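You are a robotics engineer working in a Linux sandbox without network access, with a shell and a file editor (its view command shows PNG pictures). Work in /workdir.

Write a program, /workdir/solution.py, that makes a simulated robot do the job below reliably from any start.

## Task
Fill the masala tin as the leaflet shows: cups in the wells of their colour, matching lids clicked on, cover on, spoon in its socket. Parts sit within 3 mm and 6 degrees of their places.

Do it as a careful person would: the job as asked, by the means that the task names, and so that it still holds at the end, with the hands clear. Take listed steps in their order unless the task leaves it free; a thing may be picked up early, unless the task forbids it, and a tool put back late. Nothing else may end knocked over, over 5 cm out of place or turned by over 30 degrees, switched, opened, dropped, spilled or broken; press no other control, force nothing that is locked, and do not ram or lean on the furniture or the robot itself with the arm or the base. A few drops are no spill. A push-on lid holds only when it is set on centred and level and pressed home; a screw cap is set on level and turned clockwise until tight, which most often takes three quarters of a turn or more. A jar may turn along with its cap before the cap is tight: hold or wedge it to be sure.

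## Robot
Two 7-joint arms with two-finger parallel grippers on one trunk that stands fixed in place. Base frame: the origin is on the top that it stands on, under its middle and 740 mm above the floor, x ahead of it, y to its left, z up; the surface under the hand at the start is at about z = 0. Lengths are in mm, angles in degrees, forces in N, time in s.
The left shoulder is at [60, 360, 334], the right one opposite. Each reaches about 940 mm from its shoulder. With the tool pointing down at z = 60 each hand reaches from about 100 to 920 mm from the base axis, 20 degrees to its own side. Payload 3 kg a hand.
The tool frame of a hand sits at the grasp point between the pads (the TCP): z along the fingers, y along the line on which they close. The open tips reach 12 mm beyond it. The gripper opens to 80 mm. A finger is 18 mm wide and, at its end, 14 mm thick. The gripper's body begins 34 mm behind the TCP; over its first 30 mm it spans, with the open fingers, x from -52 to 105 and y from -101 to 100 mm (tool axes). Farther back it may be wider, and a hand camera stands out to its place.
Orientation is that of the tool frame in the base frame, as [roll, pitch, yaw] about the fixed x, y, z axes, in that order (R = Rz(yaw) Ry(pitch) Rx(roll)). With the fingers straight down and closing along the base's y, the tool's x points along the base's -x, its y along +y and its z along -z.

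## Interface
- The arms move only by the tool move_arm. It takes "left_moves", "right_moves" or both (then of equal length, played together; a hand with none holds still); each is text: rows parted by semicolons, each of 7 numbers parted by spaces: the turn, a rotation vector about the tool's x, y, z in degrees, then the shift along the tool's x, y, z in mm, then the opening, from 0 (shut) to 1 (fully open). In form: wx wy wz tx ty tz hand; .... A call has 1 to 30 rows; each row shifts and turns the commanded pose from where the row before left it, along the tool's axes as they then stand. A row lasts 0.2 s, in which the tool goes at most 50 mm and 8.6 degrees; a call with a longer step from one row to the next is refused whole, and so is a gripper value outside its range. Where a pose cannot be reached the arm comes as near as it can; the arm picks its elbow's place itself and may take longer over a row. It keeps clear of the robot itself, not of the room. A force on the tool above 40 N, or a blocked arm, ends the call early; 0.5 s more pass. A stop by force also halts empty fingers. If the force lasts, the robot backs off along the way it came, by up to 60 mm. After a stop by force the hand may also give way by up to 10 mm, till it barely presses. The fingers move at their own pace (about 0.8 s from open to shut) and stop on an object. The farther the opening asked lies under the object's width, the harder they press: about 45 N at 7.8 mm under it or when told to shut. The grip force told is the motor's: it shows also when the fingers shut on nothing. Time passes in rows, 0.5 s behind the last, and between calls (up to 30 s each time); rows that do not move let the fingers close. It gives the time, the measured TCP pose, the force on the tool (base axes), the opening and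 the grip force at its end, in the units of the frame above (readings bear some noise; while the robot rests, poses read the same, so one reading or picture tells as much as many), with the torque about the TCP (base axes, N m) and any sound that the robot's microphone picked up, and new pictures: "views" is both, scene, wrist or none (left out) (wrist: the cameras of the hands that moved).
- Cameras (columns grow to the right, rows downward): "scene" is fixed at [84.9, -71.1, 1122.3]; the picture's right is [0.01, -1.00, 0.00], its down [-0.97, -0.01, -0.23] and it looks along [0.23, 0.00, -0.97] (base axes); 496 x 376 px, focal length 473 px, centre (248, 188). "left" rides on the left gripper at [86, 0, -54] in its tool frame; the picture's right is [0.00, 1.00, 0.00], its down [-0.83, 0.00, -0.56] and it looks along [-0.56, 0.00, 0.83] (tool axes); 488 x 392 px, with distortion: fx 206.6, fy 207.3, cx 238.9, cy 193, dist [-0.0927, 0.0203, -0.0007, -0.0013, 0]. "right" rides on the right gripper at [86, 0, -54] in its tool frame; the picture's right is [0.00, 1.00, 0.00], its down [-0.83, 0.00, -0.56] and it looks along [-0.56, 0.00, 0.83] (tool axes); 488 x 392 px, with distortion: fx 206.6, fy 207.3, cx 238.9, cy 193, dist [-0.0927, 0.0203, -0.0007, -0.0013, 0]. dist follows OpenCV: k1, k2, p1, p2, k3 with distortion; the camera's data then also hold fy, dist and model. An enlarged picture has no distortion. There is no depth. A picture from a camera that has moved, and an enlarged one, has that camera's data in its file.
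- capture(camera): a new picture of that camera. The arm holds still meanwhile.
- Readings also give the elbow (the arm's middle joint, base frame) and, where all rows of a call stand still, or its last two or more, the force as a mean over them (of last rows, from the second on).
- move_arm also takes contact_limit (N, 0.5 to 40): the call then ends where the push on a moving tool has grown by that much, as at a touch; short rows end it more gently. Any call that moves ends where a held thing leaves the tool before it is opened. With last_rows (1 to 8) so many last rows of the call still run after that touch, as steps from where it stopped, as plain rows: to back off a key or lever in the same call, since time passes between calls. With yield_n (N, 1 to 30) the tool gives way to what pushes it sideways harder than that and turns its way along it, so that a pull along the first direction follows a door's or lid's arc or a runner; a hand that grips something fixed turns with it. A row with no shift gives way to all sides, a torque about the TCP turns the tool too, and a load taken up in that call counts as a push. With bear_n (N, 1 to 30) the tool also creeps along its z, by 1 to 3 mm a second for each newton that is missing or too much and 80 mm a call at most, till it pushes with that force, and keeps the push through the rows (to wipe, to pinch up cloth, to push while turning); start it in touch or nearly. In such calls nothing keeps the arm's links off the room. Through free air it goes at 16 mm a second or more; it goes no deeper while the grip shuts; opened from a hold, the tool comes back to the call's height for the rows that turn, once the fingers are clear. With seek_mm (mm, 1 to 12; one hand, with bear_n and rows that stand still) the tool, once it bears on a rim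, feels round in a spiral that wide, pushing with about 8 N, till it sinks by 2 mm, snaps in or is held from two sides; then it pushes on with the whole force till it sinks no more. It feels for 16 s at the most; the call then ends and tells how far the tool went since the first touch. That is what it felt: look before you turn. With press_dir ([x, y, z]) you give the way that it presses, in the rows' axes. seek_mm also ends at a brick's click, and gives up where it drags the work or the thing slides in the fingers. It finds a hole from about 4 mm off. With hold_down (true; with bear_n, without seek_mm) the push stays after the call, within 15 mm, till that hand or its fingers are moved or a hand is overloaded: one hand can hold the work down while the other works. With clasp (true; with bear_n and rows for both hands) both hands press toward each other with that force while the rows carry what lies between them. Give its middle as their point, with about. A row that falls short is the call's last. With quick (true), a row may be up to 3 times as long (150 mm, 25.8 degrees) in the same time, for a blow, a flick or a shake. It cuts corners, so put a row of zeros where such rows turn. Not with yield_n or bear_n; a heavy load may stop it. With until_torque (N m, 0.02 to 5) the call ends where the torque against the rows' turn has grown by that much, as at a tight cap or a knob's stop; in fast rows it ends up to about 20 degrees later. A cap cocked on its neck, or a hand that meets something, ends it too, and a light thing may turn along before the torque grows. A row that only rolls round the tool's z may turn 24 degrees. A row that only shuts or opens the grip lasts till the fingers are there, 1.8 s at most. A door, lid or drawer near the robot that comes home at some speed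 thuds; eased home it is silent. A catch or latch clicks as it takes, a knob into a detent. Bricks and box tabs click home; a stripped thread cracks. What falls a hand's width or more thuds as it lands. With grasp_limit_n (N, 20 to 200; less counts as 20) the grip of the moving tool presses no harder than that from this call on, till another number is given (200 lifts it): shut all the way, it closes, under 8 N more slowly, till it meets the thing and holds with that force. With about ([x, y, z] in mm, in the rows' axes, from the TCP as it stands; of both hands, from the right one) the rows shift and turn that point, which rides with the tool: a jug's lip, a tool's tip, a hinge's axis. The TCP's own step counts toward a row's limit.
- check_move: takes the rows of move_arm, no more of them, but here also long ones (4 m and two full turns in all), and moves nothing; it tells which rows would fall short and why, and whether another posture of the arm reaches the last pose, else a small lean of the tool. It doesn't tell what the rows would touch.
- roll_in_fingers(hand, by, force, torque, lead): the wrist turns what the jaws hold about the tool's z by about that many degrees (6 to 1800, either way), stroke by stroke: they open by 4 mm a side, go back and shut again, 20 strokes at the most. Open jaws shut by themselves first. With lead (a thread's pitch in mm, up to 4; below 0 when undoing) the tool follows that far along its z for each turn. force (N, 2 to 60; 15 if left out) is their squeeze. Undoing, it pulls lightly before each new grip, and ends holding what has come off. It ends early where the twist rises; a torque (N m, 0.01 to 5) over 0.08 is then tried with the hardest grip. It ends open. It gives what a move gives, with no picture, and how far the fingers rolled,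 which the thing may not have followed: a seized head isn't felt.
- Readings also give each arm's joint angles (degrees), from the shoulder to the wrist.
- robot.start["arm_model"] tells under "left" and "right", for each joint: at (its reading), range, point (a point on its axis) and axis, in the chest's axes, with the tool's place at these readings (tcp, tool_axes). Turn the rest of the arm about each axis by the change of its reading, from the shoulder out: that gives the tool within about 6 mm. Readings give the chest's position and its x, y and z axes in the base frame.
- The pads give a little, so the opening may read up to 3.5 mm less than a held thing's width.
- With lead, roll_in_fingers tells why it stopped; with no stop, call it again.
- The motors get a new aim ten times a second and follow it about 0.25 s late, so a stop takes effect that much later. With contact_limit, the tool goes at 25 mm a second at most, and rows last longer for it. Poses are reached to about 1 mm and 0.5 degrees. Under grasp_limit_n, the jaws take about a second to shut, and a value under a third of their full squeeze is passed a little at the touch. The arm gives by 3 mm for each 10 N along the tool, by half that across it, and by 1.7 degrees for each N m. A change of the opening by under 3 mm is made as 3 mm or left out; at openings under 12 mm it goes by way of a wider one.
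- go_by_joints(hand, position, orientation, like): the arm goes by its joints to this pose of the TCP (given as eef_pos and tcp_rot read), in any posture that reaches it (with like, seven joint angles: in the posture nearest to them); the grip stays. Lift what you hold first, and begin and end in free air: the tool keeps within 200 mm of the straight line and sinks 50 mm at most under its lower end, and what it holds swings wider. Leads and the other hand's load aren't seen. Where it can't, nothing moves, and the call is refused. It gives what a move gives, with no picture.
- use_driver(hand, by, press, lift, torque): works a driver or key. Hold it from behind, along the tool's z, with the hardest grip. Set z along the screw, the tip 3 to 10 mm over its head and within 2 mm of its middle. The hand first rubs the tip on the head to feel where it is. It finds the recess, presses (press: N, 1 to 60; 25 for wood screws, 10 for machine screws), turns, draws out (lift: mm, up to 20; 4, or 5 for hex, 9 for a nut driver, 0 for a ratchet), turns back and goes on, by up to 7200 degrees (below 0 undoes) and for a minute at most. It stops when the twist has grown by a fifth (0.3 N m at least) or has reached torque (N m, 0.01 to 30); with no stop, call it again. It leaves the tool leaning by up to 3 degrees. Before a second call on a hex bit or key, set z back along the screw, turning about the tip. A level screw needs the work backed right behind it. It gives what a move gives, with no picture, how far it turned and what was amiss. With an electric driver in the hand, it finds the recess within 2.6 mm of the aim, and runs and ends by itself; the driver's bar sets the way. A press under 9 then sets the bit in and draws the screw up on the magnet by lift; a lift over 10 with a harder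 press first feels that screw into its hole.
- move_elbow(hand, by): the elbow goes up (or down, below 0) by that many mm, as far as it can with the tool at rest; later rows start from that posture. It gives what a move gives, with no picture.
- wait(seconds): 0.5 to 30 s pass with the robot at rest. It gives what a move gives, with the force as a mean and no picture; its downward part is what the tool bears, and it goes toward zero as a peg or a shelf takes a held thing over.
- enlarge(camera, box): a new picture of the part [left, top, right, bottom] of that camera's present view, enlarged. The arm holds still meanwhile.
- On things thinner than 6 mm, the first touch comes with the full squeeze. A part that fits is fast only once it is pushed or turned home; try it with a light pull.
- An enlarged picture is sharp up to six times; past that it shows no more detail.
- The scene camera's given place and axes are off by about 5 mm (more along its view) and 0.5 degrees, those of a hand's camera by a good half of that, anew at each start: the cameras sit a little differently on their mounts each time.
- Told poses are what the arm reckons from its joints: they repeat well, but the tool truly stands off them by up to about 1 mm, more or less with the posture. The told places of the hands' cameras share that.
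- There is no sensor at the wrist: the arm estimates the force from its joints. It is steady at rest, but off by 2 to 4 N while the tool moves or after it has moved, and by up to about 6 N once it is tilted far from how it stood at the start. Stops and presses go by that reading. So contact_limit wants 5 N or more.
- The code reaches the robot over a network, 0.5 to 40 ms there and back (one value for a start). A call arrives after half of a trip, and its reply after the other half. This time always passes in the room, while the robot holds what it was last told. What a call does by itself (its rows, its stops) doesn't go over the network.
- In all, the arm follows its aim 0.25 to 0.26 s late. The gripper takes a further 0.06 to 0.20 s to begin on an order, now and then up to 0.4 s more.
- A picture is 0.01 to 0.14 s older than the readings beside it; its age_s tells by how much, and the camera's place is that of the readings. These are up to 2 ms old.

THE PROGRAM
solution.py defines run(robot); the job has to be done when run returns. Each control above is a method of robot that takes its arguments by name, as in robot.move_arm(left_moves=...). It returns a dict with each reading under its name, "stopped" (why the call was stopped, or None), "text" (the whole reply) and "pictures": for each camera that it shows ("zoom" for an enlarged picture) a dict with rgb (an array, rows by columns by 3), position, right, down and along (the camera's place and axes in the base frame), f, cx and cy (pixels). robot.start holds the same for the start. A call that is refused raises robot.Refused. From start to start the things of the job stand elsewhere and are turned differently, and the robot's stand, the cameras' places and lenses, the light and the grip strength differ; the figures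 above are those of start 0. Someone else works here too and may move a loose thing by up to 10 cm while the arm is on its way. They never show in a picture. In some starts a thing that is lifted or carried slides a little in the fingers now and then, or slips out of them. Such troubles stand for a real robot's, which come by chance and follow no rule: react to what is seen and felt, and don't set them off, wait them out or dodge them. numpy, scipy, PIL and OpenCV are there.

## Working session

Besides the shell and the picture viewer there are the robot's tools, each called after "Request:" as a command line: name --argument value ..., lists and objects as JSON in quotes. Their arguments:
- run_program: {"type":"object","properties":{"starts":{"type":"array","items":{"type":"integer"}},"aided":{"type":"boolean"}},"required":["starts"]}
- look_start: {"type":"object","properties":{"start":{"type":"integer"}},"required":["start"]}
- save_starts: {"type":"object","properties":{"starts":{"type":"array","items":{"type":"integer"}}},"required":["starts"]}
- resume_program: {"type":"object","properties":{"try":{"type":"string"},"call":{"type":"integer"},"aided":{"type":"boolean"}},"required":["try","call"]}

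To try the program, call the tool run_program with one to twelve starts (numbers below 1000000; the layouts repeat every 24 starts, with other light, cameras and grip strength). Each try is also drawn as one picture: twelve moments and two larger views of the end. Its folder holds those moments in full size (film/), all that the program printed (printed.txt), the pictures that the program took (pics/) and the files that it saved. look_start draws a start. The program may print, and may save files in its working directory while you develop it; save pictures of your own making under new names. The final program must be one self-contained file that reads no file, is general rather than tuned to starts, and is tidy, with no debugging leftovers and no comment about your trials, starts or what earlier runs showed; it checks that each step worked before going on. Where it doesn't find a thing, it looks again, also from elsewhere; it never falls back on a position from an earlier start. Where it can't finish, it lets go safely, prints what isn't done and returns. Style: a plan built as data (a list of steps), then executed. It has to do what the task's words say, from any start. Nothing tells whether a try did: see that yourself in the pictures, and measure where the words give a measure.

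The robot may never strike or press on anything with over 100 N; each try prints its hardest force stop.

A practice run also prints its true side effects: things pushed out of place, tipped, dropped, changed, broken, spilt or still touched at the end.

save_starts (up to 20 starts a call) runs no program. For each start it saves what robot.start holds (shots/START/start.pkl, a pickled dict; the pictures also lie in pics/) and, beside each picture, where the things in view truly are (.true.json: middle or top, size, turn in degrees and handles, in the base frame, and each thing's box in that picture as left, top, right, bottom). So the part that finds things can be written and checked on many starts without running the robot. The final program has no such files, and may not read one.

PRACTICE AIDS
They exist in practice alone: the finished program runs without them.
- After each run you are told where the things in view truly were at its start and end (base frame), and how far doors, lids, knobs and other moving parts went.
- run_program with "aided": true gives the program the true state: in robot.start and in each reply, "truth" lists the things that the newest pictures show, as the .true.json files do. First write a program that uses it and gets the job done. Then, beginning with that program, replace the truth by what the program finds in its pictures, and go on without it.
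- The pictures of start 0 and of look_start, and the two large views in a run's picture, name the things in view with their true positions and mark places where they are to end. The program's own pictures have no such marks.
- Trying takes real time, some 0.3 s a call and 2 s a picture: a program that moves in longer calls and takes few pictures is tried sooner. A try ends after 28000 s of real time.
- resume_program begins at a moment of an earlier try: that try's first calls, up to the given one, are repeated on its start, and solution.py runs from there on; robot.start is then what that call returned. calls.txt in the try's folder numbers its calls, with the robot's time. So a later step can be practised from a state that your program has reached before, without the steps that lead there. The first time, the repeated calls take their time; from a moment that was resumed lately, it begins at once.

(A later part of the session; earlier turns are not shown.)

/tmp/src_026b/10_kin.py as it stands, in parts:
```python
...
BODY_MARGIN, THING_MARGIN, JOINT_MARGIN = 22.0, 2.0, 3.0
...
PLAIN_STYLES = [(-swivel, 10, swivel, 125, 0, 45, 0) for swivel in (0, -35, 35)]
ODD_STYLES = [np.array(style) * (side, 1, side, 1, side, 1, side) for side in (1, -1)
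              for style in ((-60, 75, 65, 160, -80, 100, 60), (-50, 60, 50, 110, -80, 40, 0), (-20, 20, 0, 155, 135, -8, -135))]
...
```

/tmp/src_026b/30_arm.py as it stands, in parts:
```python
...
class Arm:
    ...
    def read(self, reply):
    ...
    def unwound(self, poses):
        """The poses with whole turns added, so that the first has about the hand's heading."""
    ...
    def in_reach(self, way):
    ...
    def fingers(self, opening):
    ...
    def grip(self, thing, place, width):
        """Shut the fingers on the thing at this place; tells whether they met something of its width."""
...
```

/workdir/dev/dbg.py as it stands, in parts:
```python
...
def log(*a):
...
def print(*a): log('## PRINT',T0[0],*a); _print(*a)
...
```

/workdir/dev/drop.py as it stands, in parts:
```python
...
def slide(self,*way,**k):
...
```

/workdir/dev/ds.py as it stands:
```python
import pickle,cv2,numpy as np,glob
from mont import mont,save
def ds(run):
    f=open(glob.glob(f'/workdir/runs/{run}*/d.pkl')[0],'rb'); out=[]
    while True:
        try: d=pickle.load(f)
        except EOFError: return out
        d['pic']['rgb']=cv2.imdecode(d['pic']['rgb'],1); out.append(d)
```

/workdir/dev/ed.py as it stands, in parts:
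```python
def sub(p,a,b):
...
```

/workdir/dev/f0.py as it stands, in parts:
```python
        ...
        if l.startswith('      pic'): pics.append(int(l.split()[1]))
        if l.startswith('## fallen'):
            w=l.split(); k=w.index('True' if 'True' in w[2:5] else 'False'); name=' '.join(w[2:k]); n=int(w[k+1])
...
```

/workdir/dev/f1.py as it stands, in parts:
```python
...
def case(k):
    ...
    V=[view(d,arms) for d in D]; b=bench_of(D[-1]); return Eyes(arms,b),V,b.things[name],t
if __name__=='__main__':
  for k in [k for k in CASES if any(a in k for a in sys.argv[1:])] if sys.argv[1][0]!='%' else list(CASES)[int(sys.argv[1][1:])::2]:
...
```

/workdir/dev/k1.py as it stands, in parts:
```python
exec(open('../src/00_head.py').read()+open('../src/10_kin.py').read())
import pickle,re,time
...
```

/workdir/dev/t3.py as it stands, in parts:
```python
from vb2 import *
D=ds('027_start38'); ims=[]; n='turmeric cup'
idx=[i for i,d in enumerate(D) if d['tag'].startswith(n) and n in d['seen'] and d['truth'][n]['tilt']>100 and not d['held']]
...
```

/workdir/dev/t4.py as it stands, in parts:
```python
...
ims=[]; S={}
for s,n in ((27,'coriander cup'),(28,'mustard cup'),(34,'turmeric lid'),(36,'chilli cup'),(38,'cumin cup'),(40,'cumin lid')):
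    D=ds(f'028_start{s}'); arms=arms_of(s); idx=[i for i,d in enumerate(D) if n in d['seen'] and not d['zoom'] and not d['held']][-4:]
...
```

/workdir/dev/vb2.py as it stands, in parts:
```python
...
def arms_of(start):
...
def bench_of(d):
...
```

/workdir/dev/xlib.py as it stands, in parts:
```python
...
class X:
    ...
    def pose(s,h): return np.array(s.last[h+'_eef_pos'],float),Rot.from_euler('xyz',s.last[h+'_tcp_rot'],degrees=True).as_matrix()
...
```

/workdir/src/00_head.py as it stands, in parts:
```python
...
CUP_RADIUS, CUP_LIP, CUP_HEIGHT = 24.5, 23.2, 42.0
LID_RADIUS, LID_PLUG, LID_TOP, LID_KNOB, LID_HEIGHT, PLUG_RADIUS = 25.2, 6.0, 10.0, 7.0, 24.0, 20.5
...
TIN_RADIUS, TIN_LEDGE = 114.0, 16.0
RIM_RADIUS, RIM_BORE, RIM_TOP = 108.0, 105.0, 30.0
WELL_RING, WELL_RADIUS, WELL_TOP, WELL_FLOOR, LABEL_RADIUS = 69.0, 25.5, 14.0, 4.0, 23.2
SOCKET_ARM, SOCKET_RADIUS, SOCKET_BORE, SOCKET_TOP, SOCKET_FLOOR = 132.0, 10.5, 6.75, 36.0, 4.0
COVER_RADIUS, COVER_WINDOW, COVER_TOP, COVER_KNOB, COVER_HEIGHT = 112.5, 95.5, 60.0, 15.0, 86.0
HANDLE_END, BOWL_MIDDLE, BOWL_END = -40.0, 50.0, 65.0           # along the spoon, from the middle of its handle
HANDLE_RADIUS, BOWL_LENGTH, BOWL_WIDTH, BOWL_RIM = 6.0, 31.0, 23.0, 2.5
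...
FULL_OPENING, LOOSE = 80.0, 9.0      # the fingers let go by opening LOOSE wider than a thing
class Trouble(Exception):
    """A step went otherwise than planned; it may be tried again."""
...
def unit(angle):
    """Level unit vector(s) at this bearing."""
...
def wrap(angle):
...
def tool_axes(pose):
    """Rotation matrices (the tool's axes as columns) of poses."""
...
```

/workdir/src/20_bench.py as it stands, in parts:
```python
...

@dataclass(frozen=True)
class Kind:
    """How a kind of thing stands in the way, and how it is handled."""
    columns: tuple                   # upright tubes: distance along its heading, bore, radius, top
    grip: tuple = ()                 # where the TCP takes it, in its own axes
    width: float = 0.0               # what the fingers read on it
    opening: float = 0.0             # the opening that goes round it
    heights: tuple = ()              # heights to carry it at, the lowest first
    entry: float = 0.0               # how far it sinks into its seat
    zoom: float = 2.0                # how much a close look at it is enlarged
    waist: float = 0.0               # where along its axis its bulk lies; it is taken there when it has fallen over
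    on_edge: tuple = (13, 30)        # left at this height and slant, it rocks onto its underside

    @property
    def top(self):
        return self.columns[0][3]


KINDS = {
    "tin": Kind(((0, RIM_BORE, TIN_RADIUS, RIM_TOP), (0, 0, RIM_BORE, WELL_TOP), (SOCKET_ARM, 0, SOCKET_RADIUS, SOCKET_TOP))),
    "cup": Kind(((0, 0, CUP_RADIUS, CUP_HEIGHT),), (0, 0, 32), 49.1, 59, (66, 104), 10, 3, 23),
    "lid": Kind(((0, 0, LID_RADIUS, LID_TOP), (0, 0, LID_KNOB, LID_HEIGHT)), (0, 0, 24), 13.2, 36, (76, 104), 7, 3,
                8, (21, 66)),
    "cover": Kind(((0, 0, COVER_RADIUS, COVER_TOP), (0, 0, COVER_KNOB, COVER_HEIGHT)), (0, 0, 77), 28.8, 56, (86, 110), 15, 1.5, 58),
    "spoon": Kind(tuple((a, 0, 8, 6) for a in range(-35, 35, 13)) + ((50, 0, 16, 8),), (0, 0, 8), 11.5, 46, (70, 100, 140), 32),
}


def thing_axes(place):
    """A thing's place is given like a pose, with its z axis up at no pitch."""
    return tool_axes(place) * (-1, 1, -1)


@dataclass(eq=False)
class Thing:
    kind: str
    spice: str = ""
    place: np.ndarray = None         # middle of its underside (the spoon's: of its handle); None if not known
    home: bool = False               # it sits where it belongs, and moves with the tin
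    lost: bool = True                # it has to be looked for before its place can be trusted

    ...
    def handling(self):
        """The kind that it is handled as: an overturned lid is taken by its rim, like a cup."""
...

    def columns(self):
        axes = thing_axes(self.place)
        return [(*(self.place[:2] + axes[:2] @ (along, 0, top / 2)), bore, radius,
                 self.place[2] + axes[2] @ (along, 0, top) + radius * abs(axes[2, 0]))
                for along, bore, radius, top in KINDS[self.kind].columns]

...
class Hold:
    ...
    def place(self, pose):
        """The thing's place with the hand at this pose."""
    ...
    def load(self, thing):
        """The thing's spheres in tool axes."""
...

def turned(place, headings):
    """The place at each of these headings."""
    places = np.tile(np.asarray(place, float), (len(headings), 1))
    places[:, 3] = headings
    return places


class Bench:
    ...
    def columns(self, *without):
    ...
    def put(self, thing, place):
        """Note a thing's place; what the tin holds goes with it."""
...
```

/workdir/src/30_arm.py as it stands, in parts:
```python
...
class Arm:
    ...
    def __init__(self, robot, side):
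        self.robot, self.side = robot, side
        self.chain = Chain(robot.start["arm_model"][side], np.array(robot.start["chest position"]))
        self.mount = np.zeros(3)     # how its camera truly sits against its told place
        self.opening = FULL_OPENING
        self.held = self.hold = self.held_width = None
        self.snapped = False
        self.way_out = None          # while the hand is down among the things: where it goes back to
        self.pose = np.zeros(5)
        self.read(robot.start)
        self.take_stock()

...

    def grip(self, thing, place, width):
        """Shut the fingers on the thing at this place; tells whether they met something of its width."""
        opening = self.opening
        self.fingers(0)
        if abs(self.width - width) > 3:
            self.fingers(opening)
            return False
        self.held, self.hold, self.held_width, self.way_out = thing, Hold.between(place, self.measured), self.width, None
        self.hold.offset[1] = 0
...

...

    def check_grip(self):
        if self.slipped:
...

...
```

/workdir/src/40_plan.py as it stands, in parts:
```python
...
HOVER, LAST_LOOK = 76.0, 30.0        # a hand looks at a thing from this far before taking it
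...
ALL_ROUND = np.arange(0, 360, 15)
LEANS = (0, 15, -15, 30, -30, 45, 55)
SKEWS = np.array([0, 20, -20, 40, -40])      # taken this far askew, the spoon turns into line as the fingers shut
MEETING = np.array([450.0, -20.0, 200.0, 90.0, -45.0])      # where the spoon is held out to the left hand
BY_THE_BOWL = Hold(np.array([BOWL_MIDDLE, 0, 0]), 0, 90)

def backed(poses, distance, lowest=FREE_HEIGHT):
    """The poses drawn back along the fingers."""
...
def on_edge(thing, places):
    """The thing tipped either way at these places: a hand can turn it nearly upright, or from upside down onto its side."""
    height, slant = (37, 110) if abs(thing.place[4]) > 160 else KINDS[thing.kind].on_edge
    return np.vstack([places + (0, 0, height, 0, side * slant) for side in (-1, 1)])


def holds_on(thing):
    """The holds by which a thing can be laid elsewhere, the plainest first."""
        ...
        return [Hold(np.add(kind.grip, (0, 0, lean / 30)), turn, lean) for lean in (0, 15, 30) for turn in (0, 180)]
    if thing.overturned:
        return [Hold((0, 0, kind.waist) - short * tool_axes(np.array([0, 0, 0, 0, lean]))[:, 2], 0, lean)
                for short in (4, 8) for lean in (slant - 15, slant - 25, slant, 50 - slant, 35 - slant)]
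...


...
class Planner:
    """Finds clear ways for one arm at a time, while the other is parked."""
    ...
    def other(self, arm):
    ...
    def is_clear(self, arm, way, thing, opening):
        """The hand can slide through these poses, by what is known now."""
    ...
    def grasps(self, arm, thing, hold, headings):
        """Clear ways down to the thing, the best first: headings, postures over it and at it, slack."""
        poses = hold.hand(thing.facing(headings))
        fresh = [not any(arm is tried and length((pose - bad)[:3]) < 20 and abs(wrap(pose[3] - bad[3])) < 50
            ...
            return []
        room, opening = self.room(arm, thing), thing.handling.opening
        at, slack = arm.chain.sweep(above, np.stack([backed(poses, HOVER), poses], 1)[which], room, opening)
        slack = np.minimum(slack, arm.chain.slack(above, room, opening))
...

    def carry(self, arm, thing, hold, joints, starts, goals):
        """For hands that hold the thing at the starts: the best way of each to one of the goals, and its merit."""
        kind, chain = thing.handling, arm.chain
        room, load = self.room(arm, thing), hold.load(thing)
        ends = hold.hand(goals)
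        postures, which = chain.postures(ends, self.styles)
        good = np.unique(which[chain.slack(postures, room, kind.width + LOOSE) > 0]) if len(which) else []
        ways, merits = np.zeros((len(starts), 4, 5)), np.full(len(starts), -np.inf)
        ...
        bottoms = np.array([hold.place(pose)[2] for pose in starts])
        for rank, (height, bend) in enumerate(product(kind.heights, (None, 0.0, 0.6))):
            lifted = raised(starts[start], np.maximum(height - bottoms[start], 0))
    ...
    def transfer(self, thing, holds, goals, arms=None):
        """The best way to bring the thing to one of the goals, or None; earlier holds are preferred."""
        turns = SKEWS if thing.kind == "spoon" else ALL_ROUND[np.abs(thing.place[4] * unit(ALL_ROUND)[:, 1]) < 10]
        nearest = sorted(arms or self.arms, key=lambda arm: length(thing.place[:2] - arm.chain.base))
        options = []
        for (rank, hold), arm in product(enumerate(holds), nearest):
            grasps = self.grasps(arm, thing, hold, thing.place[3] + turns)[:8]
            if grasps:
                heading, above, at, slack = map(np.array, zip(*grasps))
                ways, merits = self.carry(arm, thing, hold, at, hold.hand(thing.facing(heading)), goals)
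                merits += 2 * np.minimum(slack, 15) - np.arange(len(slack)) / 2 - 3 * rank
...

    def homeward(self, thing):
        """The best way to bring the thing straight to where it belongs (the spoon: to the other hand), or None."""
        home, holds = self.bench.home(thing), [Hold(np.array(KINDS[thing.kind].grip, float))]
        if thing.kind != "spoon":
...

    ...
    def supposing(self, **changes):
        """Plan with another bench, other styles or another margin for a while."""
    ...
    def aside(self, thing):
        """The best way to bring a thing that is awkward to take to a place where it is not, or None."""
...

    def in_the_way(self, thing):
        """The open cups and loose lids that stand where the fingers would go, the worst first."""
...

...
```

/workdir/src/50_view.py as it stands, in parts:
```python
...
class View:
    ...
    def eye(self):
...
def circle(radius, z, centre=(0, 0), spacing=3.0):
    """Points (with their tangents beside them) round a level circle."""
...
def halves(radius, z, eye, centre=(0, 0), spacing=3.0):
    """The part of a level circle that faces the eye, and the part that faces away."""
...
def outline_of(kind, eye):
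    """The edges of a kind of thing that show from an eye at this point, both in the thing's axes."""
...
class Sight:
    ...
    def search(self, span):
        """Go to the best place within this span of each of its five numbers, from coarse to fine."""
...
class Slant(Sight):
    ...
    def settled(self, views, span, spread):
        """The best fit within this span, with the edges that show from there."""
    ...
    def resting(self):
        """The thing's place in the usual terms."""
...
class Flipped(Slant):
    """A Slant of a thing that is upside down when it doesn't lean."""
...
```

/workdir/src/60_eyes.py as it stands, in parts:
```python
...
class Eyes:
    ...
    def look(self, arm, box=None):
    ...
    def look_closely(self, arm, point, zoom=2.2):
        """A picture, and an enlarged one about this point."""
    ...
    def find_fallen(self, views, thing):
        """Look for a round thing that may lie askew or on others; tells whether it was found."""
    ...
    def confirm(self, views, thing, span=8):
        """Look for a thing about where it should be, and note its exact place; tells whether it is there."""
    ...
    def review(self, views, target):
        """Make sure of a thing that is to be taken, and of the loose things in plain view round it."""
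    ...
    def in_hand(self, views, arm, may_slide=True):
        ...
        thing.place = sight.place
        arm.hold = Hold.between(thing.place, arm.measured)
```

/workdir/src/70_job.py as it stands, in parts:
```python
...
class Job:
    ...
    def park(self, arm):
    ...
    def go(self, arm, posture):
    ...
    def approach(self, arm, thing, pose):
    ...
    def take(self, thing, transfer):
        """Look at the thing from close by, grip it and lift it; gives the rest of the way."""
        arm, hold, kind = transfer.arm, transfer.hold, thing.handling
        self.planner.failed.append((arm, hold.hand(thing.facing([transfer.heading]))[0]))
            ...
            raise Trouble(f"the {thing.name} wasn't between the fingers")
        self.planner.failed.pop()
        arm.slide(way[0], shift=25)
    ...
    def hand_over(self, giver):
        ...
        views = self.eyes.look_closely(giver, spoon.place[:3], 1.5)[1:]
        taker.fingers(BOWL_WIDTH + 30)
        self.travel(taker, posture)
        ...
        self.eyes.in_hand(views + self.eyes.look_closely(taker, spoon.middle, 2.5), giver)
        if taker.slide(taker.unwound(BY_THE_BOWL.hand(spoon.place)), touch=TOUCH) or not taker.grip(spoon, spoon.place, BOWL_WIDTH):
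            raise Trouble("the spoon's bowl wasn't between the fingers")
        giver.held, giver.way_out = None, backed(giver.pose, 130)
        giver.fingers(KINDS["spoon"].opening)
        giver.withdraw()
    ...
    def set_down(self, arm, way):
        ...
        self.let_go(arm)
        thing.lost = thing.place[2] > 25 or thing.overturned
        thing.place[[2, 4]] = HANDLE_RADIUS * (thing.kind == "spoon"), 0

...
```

View /workdir/v/a.png

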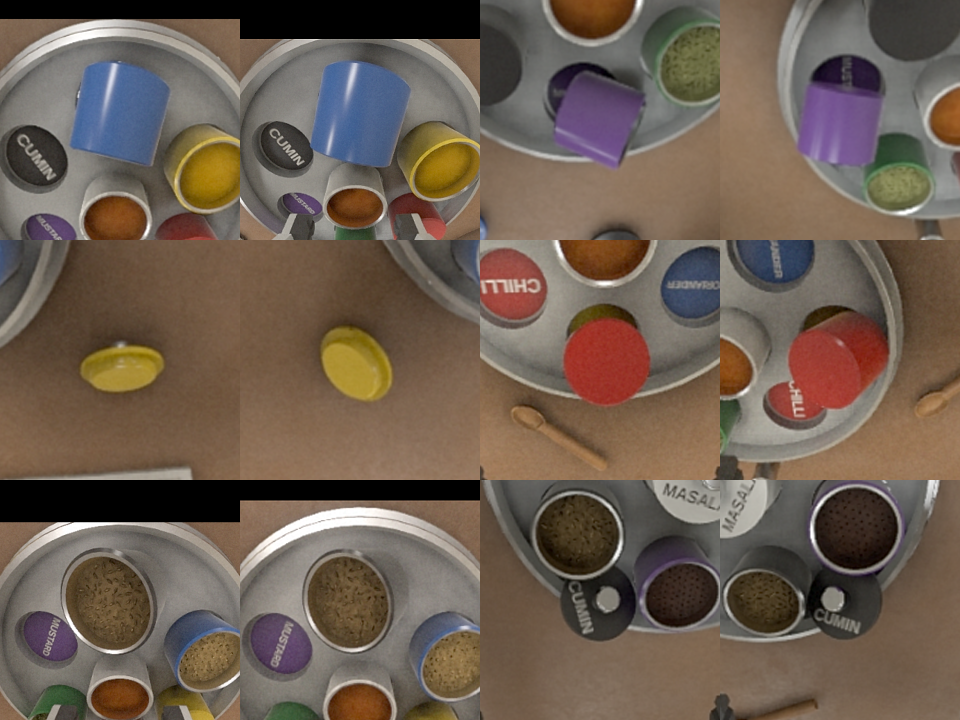

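```bash
cd /workdir/dev; cat > p8.py <<'EOF'
from vb2 import *
import re,os
CASES=[('028_start27','coriander cup'),('028_start28','mustard cup'),('028_start34','turmeric lid'),('028_start36','chilli cup'),('028_start38','cumin cup'),('028_start40','cumin lid'),('027_start28','mustard cup'),('027_start36','cumin cup'),('027_start38','mustard cup')]
def stuck(run,n):
    f=f'/tmp/stuck_{run}.pkl'
    if not os.path.exists(f):
        d=ds(run)[-1]; d.pop('pic'); pickle.dump(d,open(f,'wb'))
    d=pickle.load(open(f,'rb')); b=bench_of(d); th=b.things[n]
    l=[l for l in open(f'/workdir/runs/{run}/log.txt') if l.startswith('## fallen '+n)][-1]
    b.put(th,np.array(eval(re.search(r'\[[^]]*\]',l).group())))
    for t in b.things.values():
        if not t.home and t.kind=='cup' and t is not th and t.place[2]>2: b.put(t,np.array([130.,-400,0,0,0]))
    return Planner(arms_of(int(run[9:])),b),th
if __name__=='__main__':
  for run,n in CASES:
    P,th=stuck(run,n); print(run,n,th.place,'tin',P.bench.tin.place[:2],[(o.name,P.aside(o) is not None) for o in P.in_the_way(th)])
    turns=ALL_ROUND[np.abs(th.place[4]*unit(ALL_ROUND)[:,1])<10]
    print('   grasps',[(round(h.lean),sum(len(P.grasps(a,th,h,th.place[3]+turns)) for a in P.arms)) for h in holds_on(th)],flush=True)
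EOF
./py p8.py
```

```text
028_start27 coriander cup [ 396.6  179.5   25.  -133.    72.5] tin [348.9 110.5] [('turmeric cup', False)]
   grasps [(58, 0), (48, 0), (72, 0), (-22, 0), (-38, 0), (58, 0), (48, 0), (72, 0), (-22, 0), (-38, 0)]
028_start28 mustard cup [ 280.8 -182.9   24.7 -100.7   66.1] tin [ 349.8 -191.4] [('fennel cup', False)]
   grasps [(51, 0), (41, 0), (66, 0), (-16, 0), (-31, 0), (51, 0), (41, 0), (66, 0), (-16, 0), (-31, 0)]
028_start34 turmeric lid [ 480.3  -52.1   22.1 -166.1  153.4] tin [ 367.8 -187.2] []
   grasps [(138, 0), (128, 0), (153, 2), (-103, 0), (-118, 0), (138, 2), (128, 0), (153, 2), (-103, 0), (-118, 0)]
028_start36 chilli cup [414.5  58.1  51.5 -15.3 152.9] tin [351.7  56.2] []
   grasps [(138, 2), (128, 2), (153, 2), (-103, 0), (-118, 2), (138, 2), (128, 2), (153, 2), (-103, 0), (-118, 2)]
028_start38 cumin cup [ 320.2  273.2    5.9 -150.7   20.7] tin [348.5 210.5] [('coriander cup', True)]
   grasps [(0, 0), (15, 0), (-15, 0), (30, 0), (-30, 0), (45, 0), (55, 0)]
028_start40 cumin lid [274.3 -84.1  24.9 -30.4  36.1] tin [ 358.5 -134.1] [('mustard cup', False)]
   grasps [(0, 0), (15, 0), (-15, 0), (30, 0), (-30, 0), (45, 0), (55, 0)]
027_start28 mustard cup [ 292.7 -182.1   26.2 -126.1   72.8] tin [ 349.9 -191.7] [('fennel cup', False), ('masala cup', True)]
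   grasps [(58, 0), (48, 0), (73, 0), (-23, 0), (-38, 0), (58, 0), (48, 0), (73, 0), (-23, 0), (-38, 0)]
027_start36 cumin cup [318.  124.3  10.2 -96.9  21.1] tin [351.5  55. ] [('coriander cup', False), ('masala cup', True)]
   grasps [(0, 0), (15, 0), (-15, 0), (30, 0), (-30, 0), (45, 0), (55, 0)]
027_start38 mustard cup [289.7 191.5  34.5 118.3  99.1] tin [349.1 209.9] [('cumin cup', True), ('masala cup', True)]
   grasps [(84, 0), (74, 0), (99, 0), (-49, 0), (-64, 0), (84, 0), (74, 0), (99, 0), (-49, 0), (-64, 0)]
```

```bash
cd /workdir; cp -r src /tmp/src_028; cat > /tmp/e.py <<'EOF'
import sys; sys.path.insert(0,'/workdir/dev')
from ed import *
H='src/00_head.py'; B='src/20_bench.py'; A='src/30_arm.py'; P='src/40_plan.py'; V='src/50_view.py'; E='src/60_eyes.py'; J='src/70_job.py'
between(B,"@dataclass(frozen=True)\nclass Kind:","def thing_axes",'''@dataclass
class Hold:
    """How a hand has a thing."""
    offset: tuple                    # the TCP in the thing's axes
    width: float                     # what the fingers read on it
    opening: float                   # the opening that goes round it
    turn: float = 0.0                # the hand's heading and pitch against the thing's
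    lean: float = 0.0
    anyhow: bool = False             # it is taken as if it stood upright, and may turn in the fingers

    def fits(self, width, play):
        return abs(width - self.width) < play + 11 * self.anyhow

    def between(self, place, pose):
        """This hold as it is with the thing at the place and the hand at the pose."""
        turn, lean = pose[3:] - place[3:]
        return replace(self, offset=(pose[:3] - place[:3]) @ thing_axes(place), turn=turn, lean=lean)

    def facing(self, thing, headings):
        """The places that the thing counts as having when taken at these headings; of a slant, the part along each is kept."""
        kind, places = KINDS[thing.kind], turned(thing.place, headings)
        places[:, 4] *= 0 if self.anyhow else unit(places[:, 3] - thing.place[3])[:, 0]
        places[:, :3] += (thing_axes(thing.place) - thing_axes(places)) @ ((0, 0, kind.waist) if self.anyhow else kind.hold.offset)
        return places

    def hand(self, places):
        """The hand's poses that bring the thing to these places."""
        return np.concatenate([places[..., :3] + thing_axes(places) @ self.offset,
                               places[..., 3:] + (self.turn, self.lean)], -1)

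    def on(self, thing, headings):
        """The hand's poses that take the thing at these headings."""
        return self.hand(self.facing(thing, headings))

    def place(self, pose):
        """The thing's place with the hand at this pose."""
        place = pose - (0, 0, 0, self.turn, self.lean)
        place[:3] -= thing_axes(place) @ self.offset
        return place

    def load(self, thing):
        """The thing's spheres in tool axes."""
        spheres = thing.spheres()
        spheres[:, :3] = (spheres[:, :3] - self.offset) @ tool_axes(np.array([0, 0, 0, self.turn, self.lean]))
        return spheres


@dataclass
class Kind:
    """How a kind of thing stands in the way, and how it is handled."""
    columns: tuple                   # upright tubes: distance along its heading, bore, radius, top
    hold: Hold = None                # the usual one
    heights: tuple = ()              # heights to carry it at, the lowest first
    entry: float = 0.0               # how far it sinks into its seat
    zoom: float = 2.0                # how much a close look at it is enlarged
    waist: float = 0.0               # where along its axis its bulk lies
    on_edge: tuple = (13, 30)        # left at this height and slant, it rocks onto its underside

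    @property
    def top(self):
        return self.columns[0][3]


KINDS = {
    "tin": Kind(((0, RIM_BORE, TIN_RADIUS, RIM_TOP), (0, 0, RIM_BORE, WELL_TOP), (SOCKET_ARM, 0, SOCKET_RADIUS, SOCKET_TOP))),
    "cup": Kind(((0, 0, CUP_RADIUS, CUP_HEIGHT),),
                Hold((0, 0, 32), 48.5, 59), heights=(66, 104), entry=10, zoom=3, waist=21),
    "lid": Kind(((0, 0, LID_RADIUS, LID_TOP), (0, 0, LID_KNOB, LID_HEIGHT)),
                Hold((0, 0, 24), 13.2, 36), heights=(76, 104), entry=7, zoom=3, waist=8, on_edge=(34, 66)),
    "cover": Kind(((0, 0, COVER_RADIUS, COVER_TOP), (0, 0, COVER_KNOB, COVER_HEIGHT)),
                  Hold((0, 0, 77), 28.8, 56), heights=(86, 110), entry=15, zoom=1.5, waist=58),
    "spoon": Kind(tuple((along, 0, 8, 6) for along in range(-35, 35, 13)) + ((BOWL_MIDDLE, 0, 16, 8),),
                  Hold((0, 0, 8), 11.5, 46), heights=(70, 100, 140), entry=32),
}


''')
between(B,"    @property\n    def handling(self):","    def columns(self):\n        axes","""    @property
    def middle(self):
        return self.place[:3] + thing_axes(self.place) @ KINDS[self.kind].hold.offset

""")
s=open('/workdir/'+B).read(); i=s.index('@dataclass\nclass Hold:\n    """Where the hand'); j=s.index('def turned(place'); s=s[:i]+s[j:]; open('/workdir/'+B,'w').write(s)
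# arm
sub(A,"self.held = self.hold = self.held_width = None","self.held = self.hold = None")
between(A,"    def grip(self, thing, place, width):","    def check_grip",'''    def grip(self, thing, place, hold):
        """Shut the fingers on the thing at this place; tells whether they met something of its width."""
        opening = self.opening
        self.fingers(0)
        if not hold.fits(self.width, 3):
            self.fingers(opening)
            return False
        self.held, self.hold, self.way_out = thing, hold.between(place, self.measured), None
        self.hold.offset[1] = 0
        return True

    @property
    def slipped(self):
        return self.held is not None and not self.hold.fits(self.width, 5)

''')
# planner
sub(P,"Hold(np.array([BOWL_MIDDLE, 0, 0]), 0, 90)","Hold((BOWL_MIDDLE, 0, 0), BOWL_WIDTH, BOWL_WIDTH + 30, lean=90)")
between(P,"    height, slant = (37, 110)","@dataclass\nclass Transfer",'''    height, slant = KINDS[thing.kind].on_edge
    if abs(thing.place[4]) > slant + 95:
        height, slant = 37, 110
    return np.vstack([places + (0, 0, height, 0, side * slant) for side in (-1, 1)])


def holds_on(thing):
    """The holds by which a thing can be laid elsewhere the right way up, the plainest first."""
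    kind, slant = KINDS[thing.kind], thing.place[4]
    usual = kind.hold.offset
    if thing.kind == "spoon":
        return [replace(kind.hold, offset=np.add(usual, (0, 0, lean / 30)), turn=turn, lean=lean)
                for lean in (0, 15, 30) for turn in (0, 180)]
    if thing.overturned:        # by its waist, where a lid is as wide as a cup
        return [Hold((0, 0, kind.waist) - 5 * tool_axes(np.array([0, 0, 0, 0, lean]))[:, 2], 49, 59, lean=lean)
                for lean in (slant - 15, slant - 25, slant, 50 - slant, 35 - slant)]
    return [replace(kind.hold, offset=np.add(usual, (np.clip(lean / 5, -6, 6), 0, abs(lean) / 20)), lean=lean) for lean in LEANS]


''')
sub(P,"poses = hold.hand(thing.facing(headings))","poses = hold.on(thing, headings)")
sub(P,"        room, opening = self.room(arm, thing), thing.handling.opening\n","        room, opening = self.room(arm, thing), hold.opening\n")
sub(P,"""        kind, chain = thing.handling, arm.chain
        room, load = self.room(arm, thing), hold.load(thing)
""","""        chain, room, load = arm.chain, self.room(arm, thing), hold.load(thing)
""")
s=open('/workdir/'+P).read().replace("kind.width","hold.width").replace("product(kind.heights,","product(KINDS[thing.kind].heights,"); open('/workdir/'+P,'w').write(s)
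sub(P,"""        turns = SKEWS if thing.kind == "spoon" else ALL_ROUND[np.abs(thing.place[4] * unit(ALL_ROUND)[:, 1]) < 10]
""","""        square = SKEWS if thing.kind == "spoon" else ALL_ROUND[np.abs(thing.place[4] * unit(ALL_ROUND)[:, 1]) < 10]
""")
sub(P,"self.grasps(arm, thing, hold, thing.place[3] + turns)[:8]","self.grasps(arm, thing, hold, thing.place[3] + (ALL_ROUND if hold.anyhow else square))[:8]")
sub(P,"hold.hand(thing.facing(heading))","hold.on(thing, heading)")
sub(P,"[Hold(np.array(KINDS[thing.kind].grip, float))]","[KINDS[thing.kind].hold]")
between(P,"        if thing.overturned:\n            goals = on_edge","    def in_the_way",'''        ways = [(holds_on(thing), on_edge(thing, goals) if thing.overturned else goals)]
        if thing.spice and thing.place[4] > 8:
            ways.append(([Hold((0, 0, KINDS[thing.kind].waist + short), 53, opening, anyhow=True)
                          for opening in (69, 62) for short in (2, 7)], goals))
        for (holds, goals), odd in product(ways, (False, True)):
            with self.supposing(styles=PLAIN_STYLES + ODD_STYLES * odd, margin=BODY_MARGIN - 10 * odd):
                transfer = self.transfer(thing, holds, goals) if len(goals) else None
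            if transfer:
                return transfer
        return None

''')
sub(E,"arm.hold = Hold.between(thing.place, arm.measured)","arm.hold = arm.hold.between(thing.place, arm.measured)")
between(J,"        arm, hold, kind = transfer.arm","        self.planner.failed.pop()",'''        arm, hold, headings = transfer.arm, transfer.hold, [transfer.heading]
        self.planner.failed.append((arm, hold.on(thing, headings)[0]))
        self.park(self.planner.other(arm))
        arm.fingers(hold.opening)
        self.go(arm, transfer.posture)
        self.eyes.review(self.eyes.look_closely(arm, thing.middle, KINDS[thing.kind].zoom), thing)

        grasp, way = arm.unwound(hold.on(thing, headings)[0]), arm.unwound(transfer.way)
        way[0, [0, 1, 3, 4]] = grasp[[0, 1, 3, 4]]
        descent = [backed(grasp, HOVER), grasp]
        if not self.planner.is_clear(arm, descent, thing, hold.opening) or not arm.in_reach([*descent, *way[:-1]]):
            raise Trouble(f"no room to take the {thing.name} that way")
        arm.slide(descent[0])
        arm.way_out = descent[0]
        self.approach(arm, thing, backed(grasp, LAST_LOOK, 0))
        if not self.eyes.confirm([self.eyes.look(arm)], thing, 5):
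            raise Trouble(f"the {thing.name} isn't where it was")
        place = hold.facing(thing, headings)[0]
        self.approach(arm, thing, arm.unwound(hold.hand(place)))
        if thing.kind == "spoon" and abs(wrap(place[3] - thing.place[3])) > 8:      # turn it into line, and let it settle
            arm.fingers(0)
            arm.fingers(hold.width + LOOSE)
        if not arm.grip(thing, place, hold):
            thing.lost = True
            raise Trouble(f"the {thing.name} wasn't between the fingers")
''')
sub(J,"taker.fingers(BOWL_WIDTH + 30)","taker.fingers(BY_THE_BOWL.opening)")
sub(J,"taker.grip(spoon, spoon.place, BOWL_WIDTH)","taker.grip(spoon, spoon.place, BY_THE_BOWL)")
sub(J,'giver.fingers(KINDS["spoon"].opening)','giver.fingers(giver.hold.opening)')
sub(J,"thing.place[2] > 25 or thing.overturned\n","thing.place[2] > 25 or thing.overturned or arm.hold.anyhow\n")
EOF
dev/py /tmp/e.py; dev/mk.sh dev/dbg.py dev/drop.py; grep -n "handling\|\.grip\b\|held_width\|\.facing(\[" src/*.py; grep -h -A1 'contact_limit' runs/02[578]*/log.txt | grep -v contact_limit | grep -o ' w [0-9.]*' | awk '{printf "%d\n",$2+0.5}' | sort -n | uniq -c | tr '\n' ' '; cd dev; cat > p9.py <<'EOF'
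from p8 import *
for run,n in CASES[int(sys.argv[1])::2]:
    P,th=stuck(run,n); t0=time.time(); tr=P.aside(th)
    print(run,n,th.place,tr and (tr.arm.side,tr.hold.anyhow,tr.hold.opening,np.array(tr.hold.offset),round(tr.hold.lean),'dh',round(float(wrap(tr.heading-th.place[3]))),round(tr.merit),tr.way[-1]),f'{time.time()-t0:.0f}s',flush=True)
EOF
./py p9.py 0 & ./py p9.py 1; wait
```

```text
src/70_job.py:132:        if not arm.grip(thing, place, hold):
src/70_job.py:158:        if taker.slide(taker.unwound(BY_THE_BOWL.hand(spoon.place)), touch=TOUCH) or not taker.grip(spoon, spoon.place, BY_THE_BOWL):
      4 0      13 10       9 11     108 13      40 14       1 18       8 19       2 20      12 21      31 22       3 24       6 29       1 38     108 48     117 49       1 50      28 57      10 58       3 59 028_start27 coriander cup [ 396.6  179.5   25.  -133.    72.5] ('left', True, 69, array([ 0,  0, 23]), 0, 'dh', 30, 50, array([200., -26.,  23., -90.,   0.])) 2s
028_start28 mustard cup [ 280.8 -182.9   24.7 -100.7   66.1] ('left', True, 62, array([ 0,  0, 28]), 0, 'dh', -90, 27, array([260.,  -6.,  28., 180.,   0.])) 2s
028_start36 chilli cup [414.5  58.1  51.5 -15.3 152.9] ('left', False, 59, array([ 3.4,  0. , 17.3]), 138, 'dh', -180, 48, array([ 397.4, -152. ,   34.2,  180. ,   27.9])) 2s
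028_start34 turmeric lid [ 480.3  -52.1   22.1 -166.1  153.4] ('right', True, 69, array([ 0,  0, 10]), 0, 'dh', -120, 55, array([380.,  62.,  10.,  90.,   0.])) 2s
028_start40 cumin lid [274.3 -84.1  24.9 -30.4  36.1] None 3s
028_start38 cumin cup [ 320.2  273.2    5.9 -150.7   20.7] ('right', True, 69, array([ 0,  0, 28]), 0, 'dh', -75, 32, array([260.,  10.,  28., 180.,   0.])) 3s
027_start28 mustard cup [ 292.7 -182.1   26.2 -126.1   72.8] ('left', True, 69, array([ 0,  0, 28]), 0, 'dh', -60, 29, array([260.,  -6.,  28., 180.,   0.])) 1s
027_start36 cumin cup [318.  124.3  10.2 -96.9  21.1] ('left', True, 69, array([ 0,  0, 23]), 0, 'dh', 45, 36, array([500., 180.,  23., -45.,   0.])) 2s
027_start38 mustard cup [289.7 191.5  34.5 118.3  99.1] ('right', True, 69, array([ 0,  0, 28]), 0, 'dh', -120, 26, array([260.,  10.,  28., 315.,   0.])) 2s
```

```bash
cd /workdir/dev; ./py f0.py 028; cat > f3.py <<'EOF'
from f1 import *
G=outline_of.__globals__; base=outline_of
C=[case(k) for k in CASES if 'lid' in CASES[k][0] and CASES[k][2]['tilt']>120]
S=[]
for E,V,th,t in C: E.find_fallen(V,th); S.append(th.place[3])
print(len(C))
for zn,zf,r,zp in product((7.5,9.5),(6,7),(19.5,20.5),(0,1)):
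    def o(kind,eye):
        if kind=='lid' and eye[2]<0: return np.vstack([halves(LID_RADIUS,zn,eye)[0],halves(LID_RADIUS,zf,eye)[1], circle(r,zp), halves(r+.5, LID_PLUG, eye)[0]])
        return base(kind,eye)
    G['outline_of']=o; out=[]
    for (E,V,th,t),h in zip(C,S):
        s=Flipped(V,'lid',np.r_[t['centre'],-36*unit(h+90)]).settled(V,(4,4,4,10,10),(4,4,4,10,10)); out.append((s.score,s.resting[4]))
    print(zn,zf,r,zp,np.mean(out,0).round(2).tolist(),np.array(out)[:,1])
EOF
./py f3.py
```

```text
151
6
7.5 6 19.5 0 [0.78, 148.77] [145.7 149.8 149.7 148.1 149.1 150.3]
7.5 6 19.5 1 [0.79, 149.66] [146.  151.9 150.4 147.8 150.6 151.2]
7.5 6 20.5 0 [0.78, 148.35] [146.1 148.2 148.  148.3 148.1 151.4]
7.5 6 20.5 1 [0.78, 149.58] [147.  150.  150.4 149.7 149.7 150.7]
7.5 7 19.5 0 [0.78, 149.62] [146.6 149.7 152.3 148.7 149.8 150.7]
7.5 7 19.5 1 [0.79, 150.03] [145.9 151.6 151.8 148.5 151.1 151.4]
7.5 7 20.5 0 [0.78, 149.7] [150.6 148.7 149.2 149.5 148.6 151.7]
7.5 7 20.5 1 [0.78, 150.57] [151.  150.  150.9 150.3 150.2 151. ]
9.5 6 19.5 0 [0.77, 147.17] [145.9 151.  149.2 145.5 145.5 145.8]
9.5 6 19.5 1 [0.78, 147.18] [146.2 150.5 146.5 146.2 146.7 147. ]
9.5 6 20.5 0 [0.77, 147.56] [148.2 147.4 149.3 144.4 146.  150.1]
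9.5 6 20.5 1 [0.77, 148.36] [144.8 149.8 151.1 145.6 149.6 149.4]
9.5 7 19.5 0 [0.77, 147.36] [145.6 148.9 150.9 146.5 145.8 146.4]
9.5 7 19.5 1 [0.78, 147.62] [145.9 150.9 147.6 146.7 147.3 147.4]
9.5 7 20.5 0 [0.77, 149.17] [144.8 147.8 151.8 148.7 150.5 151.4]
9.5 7 20.5 1 [0.77, 148.55] [145.1 150.2 151.8 146.2 147.8 150.2]
```

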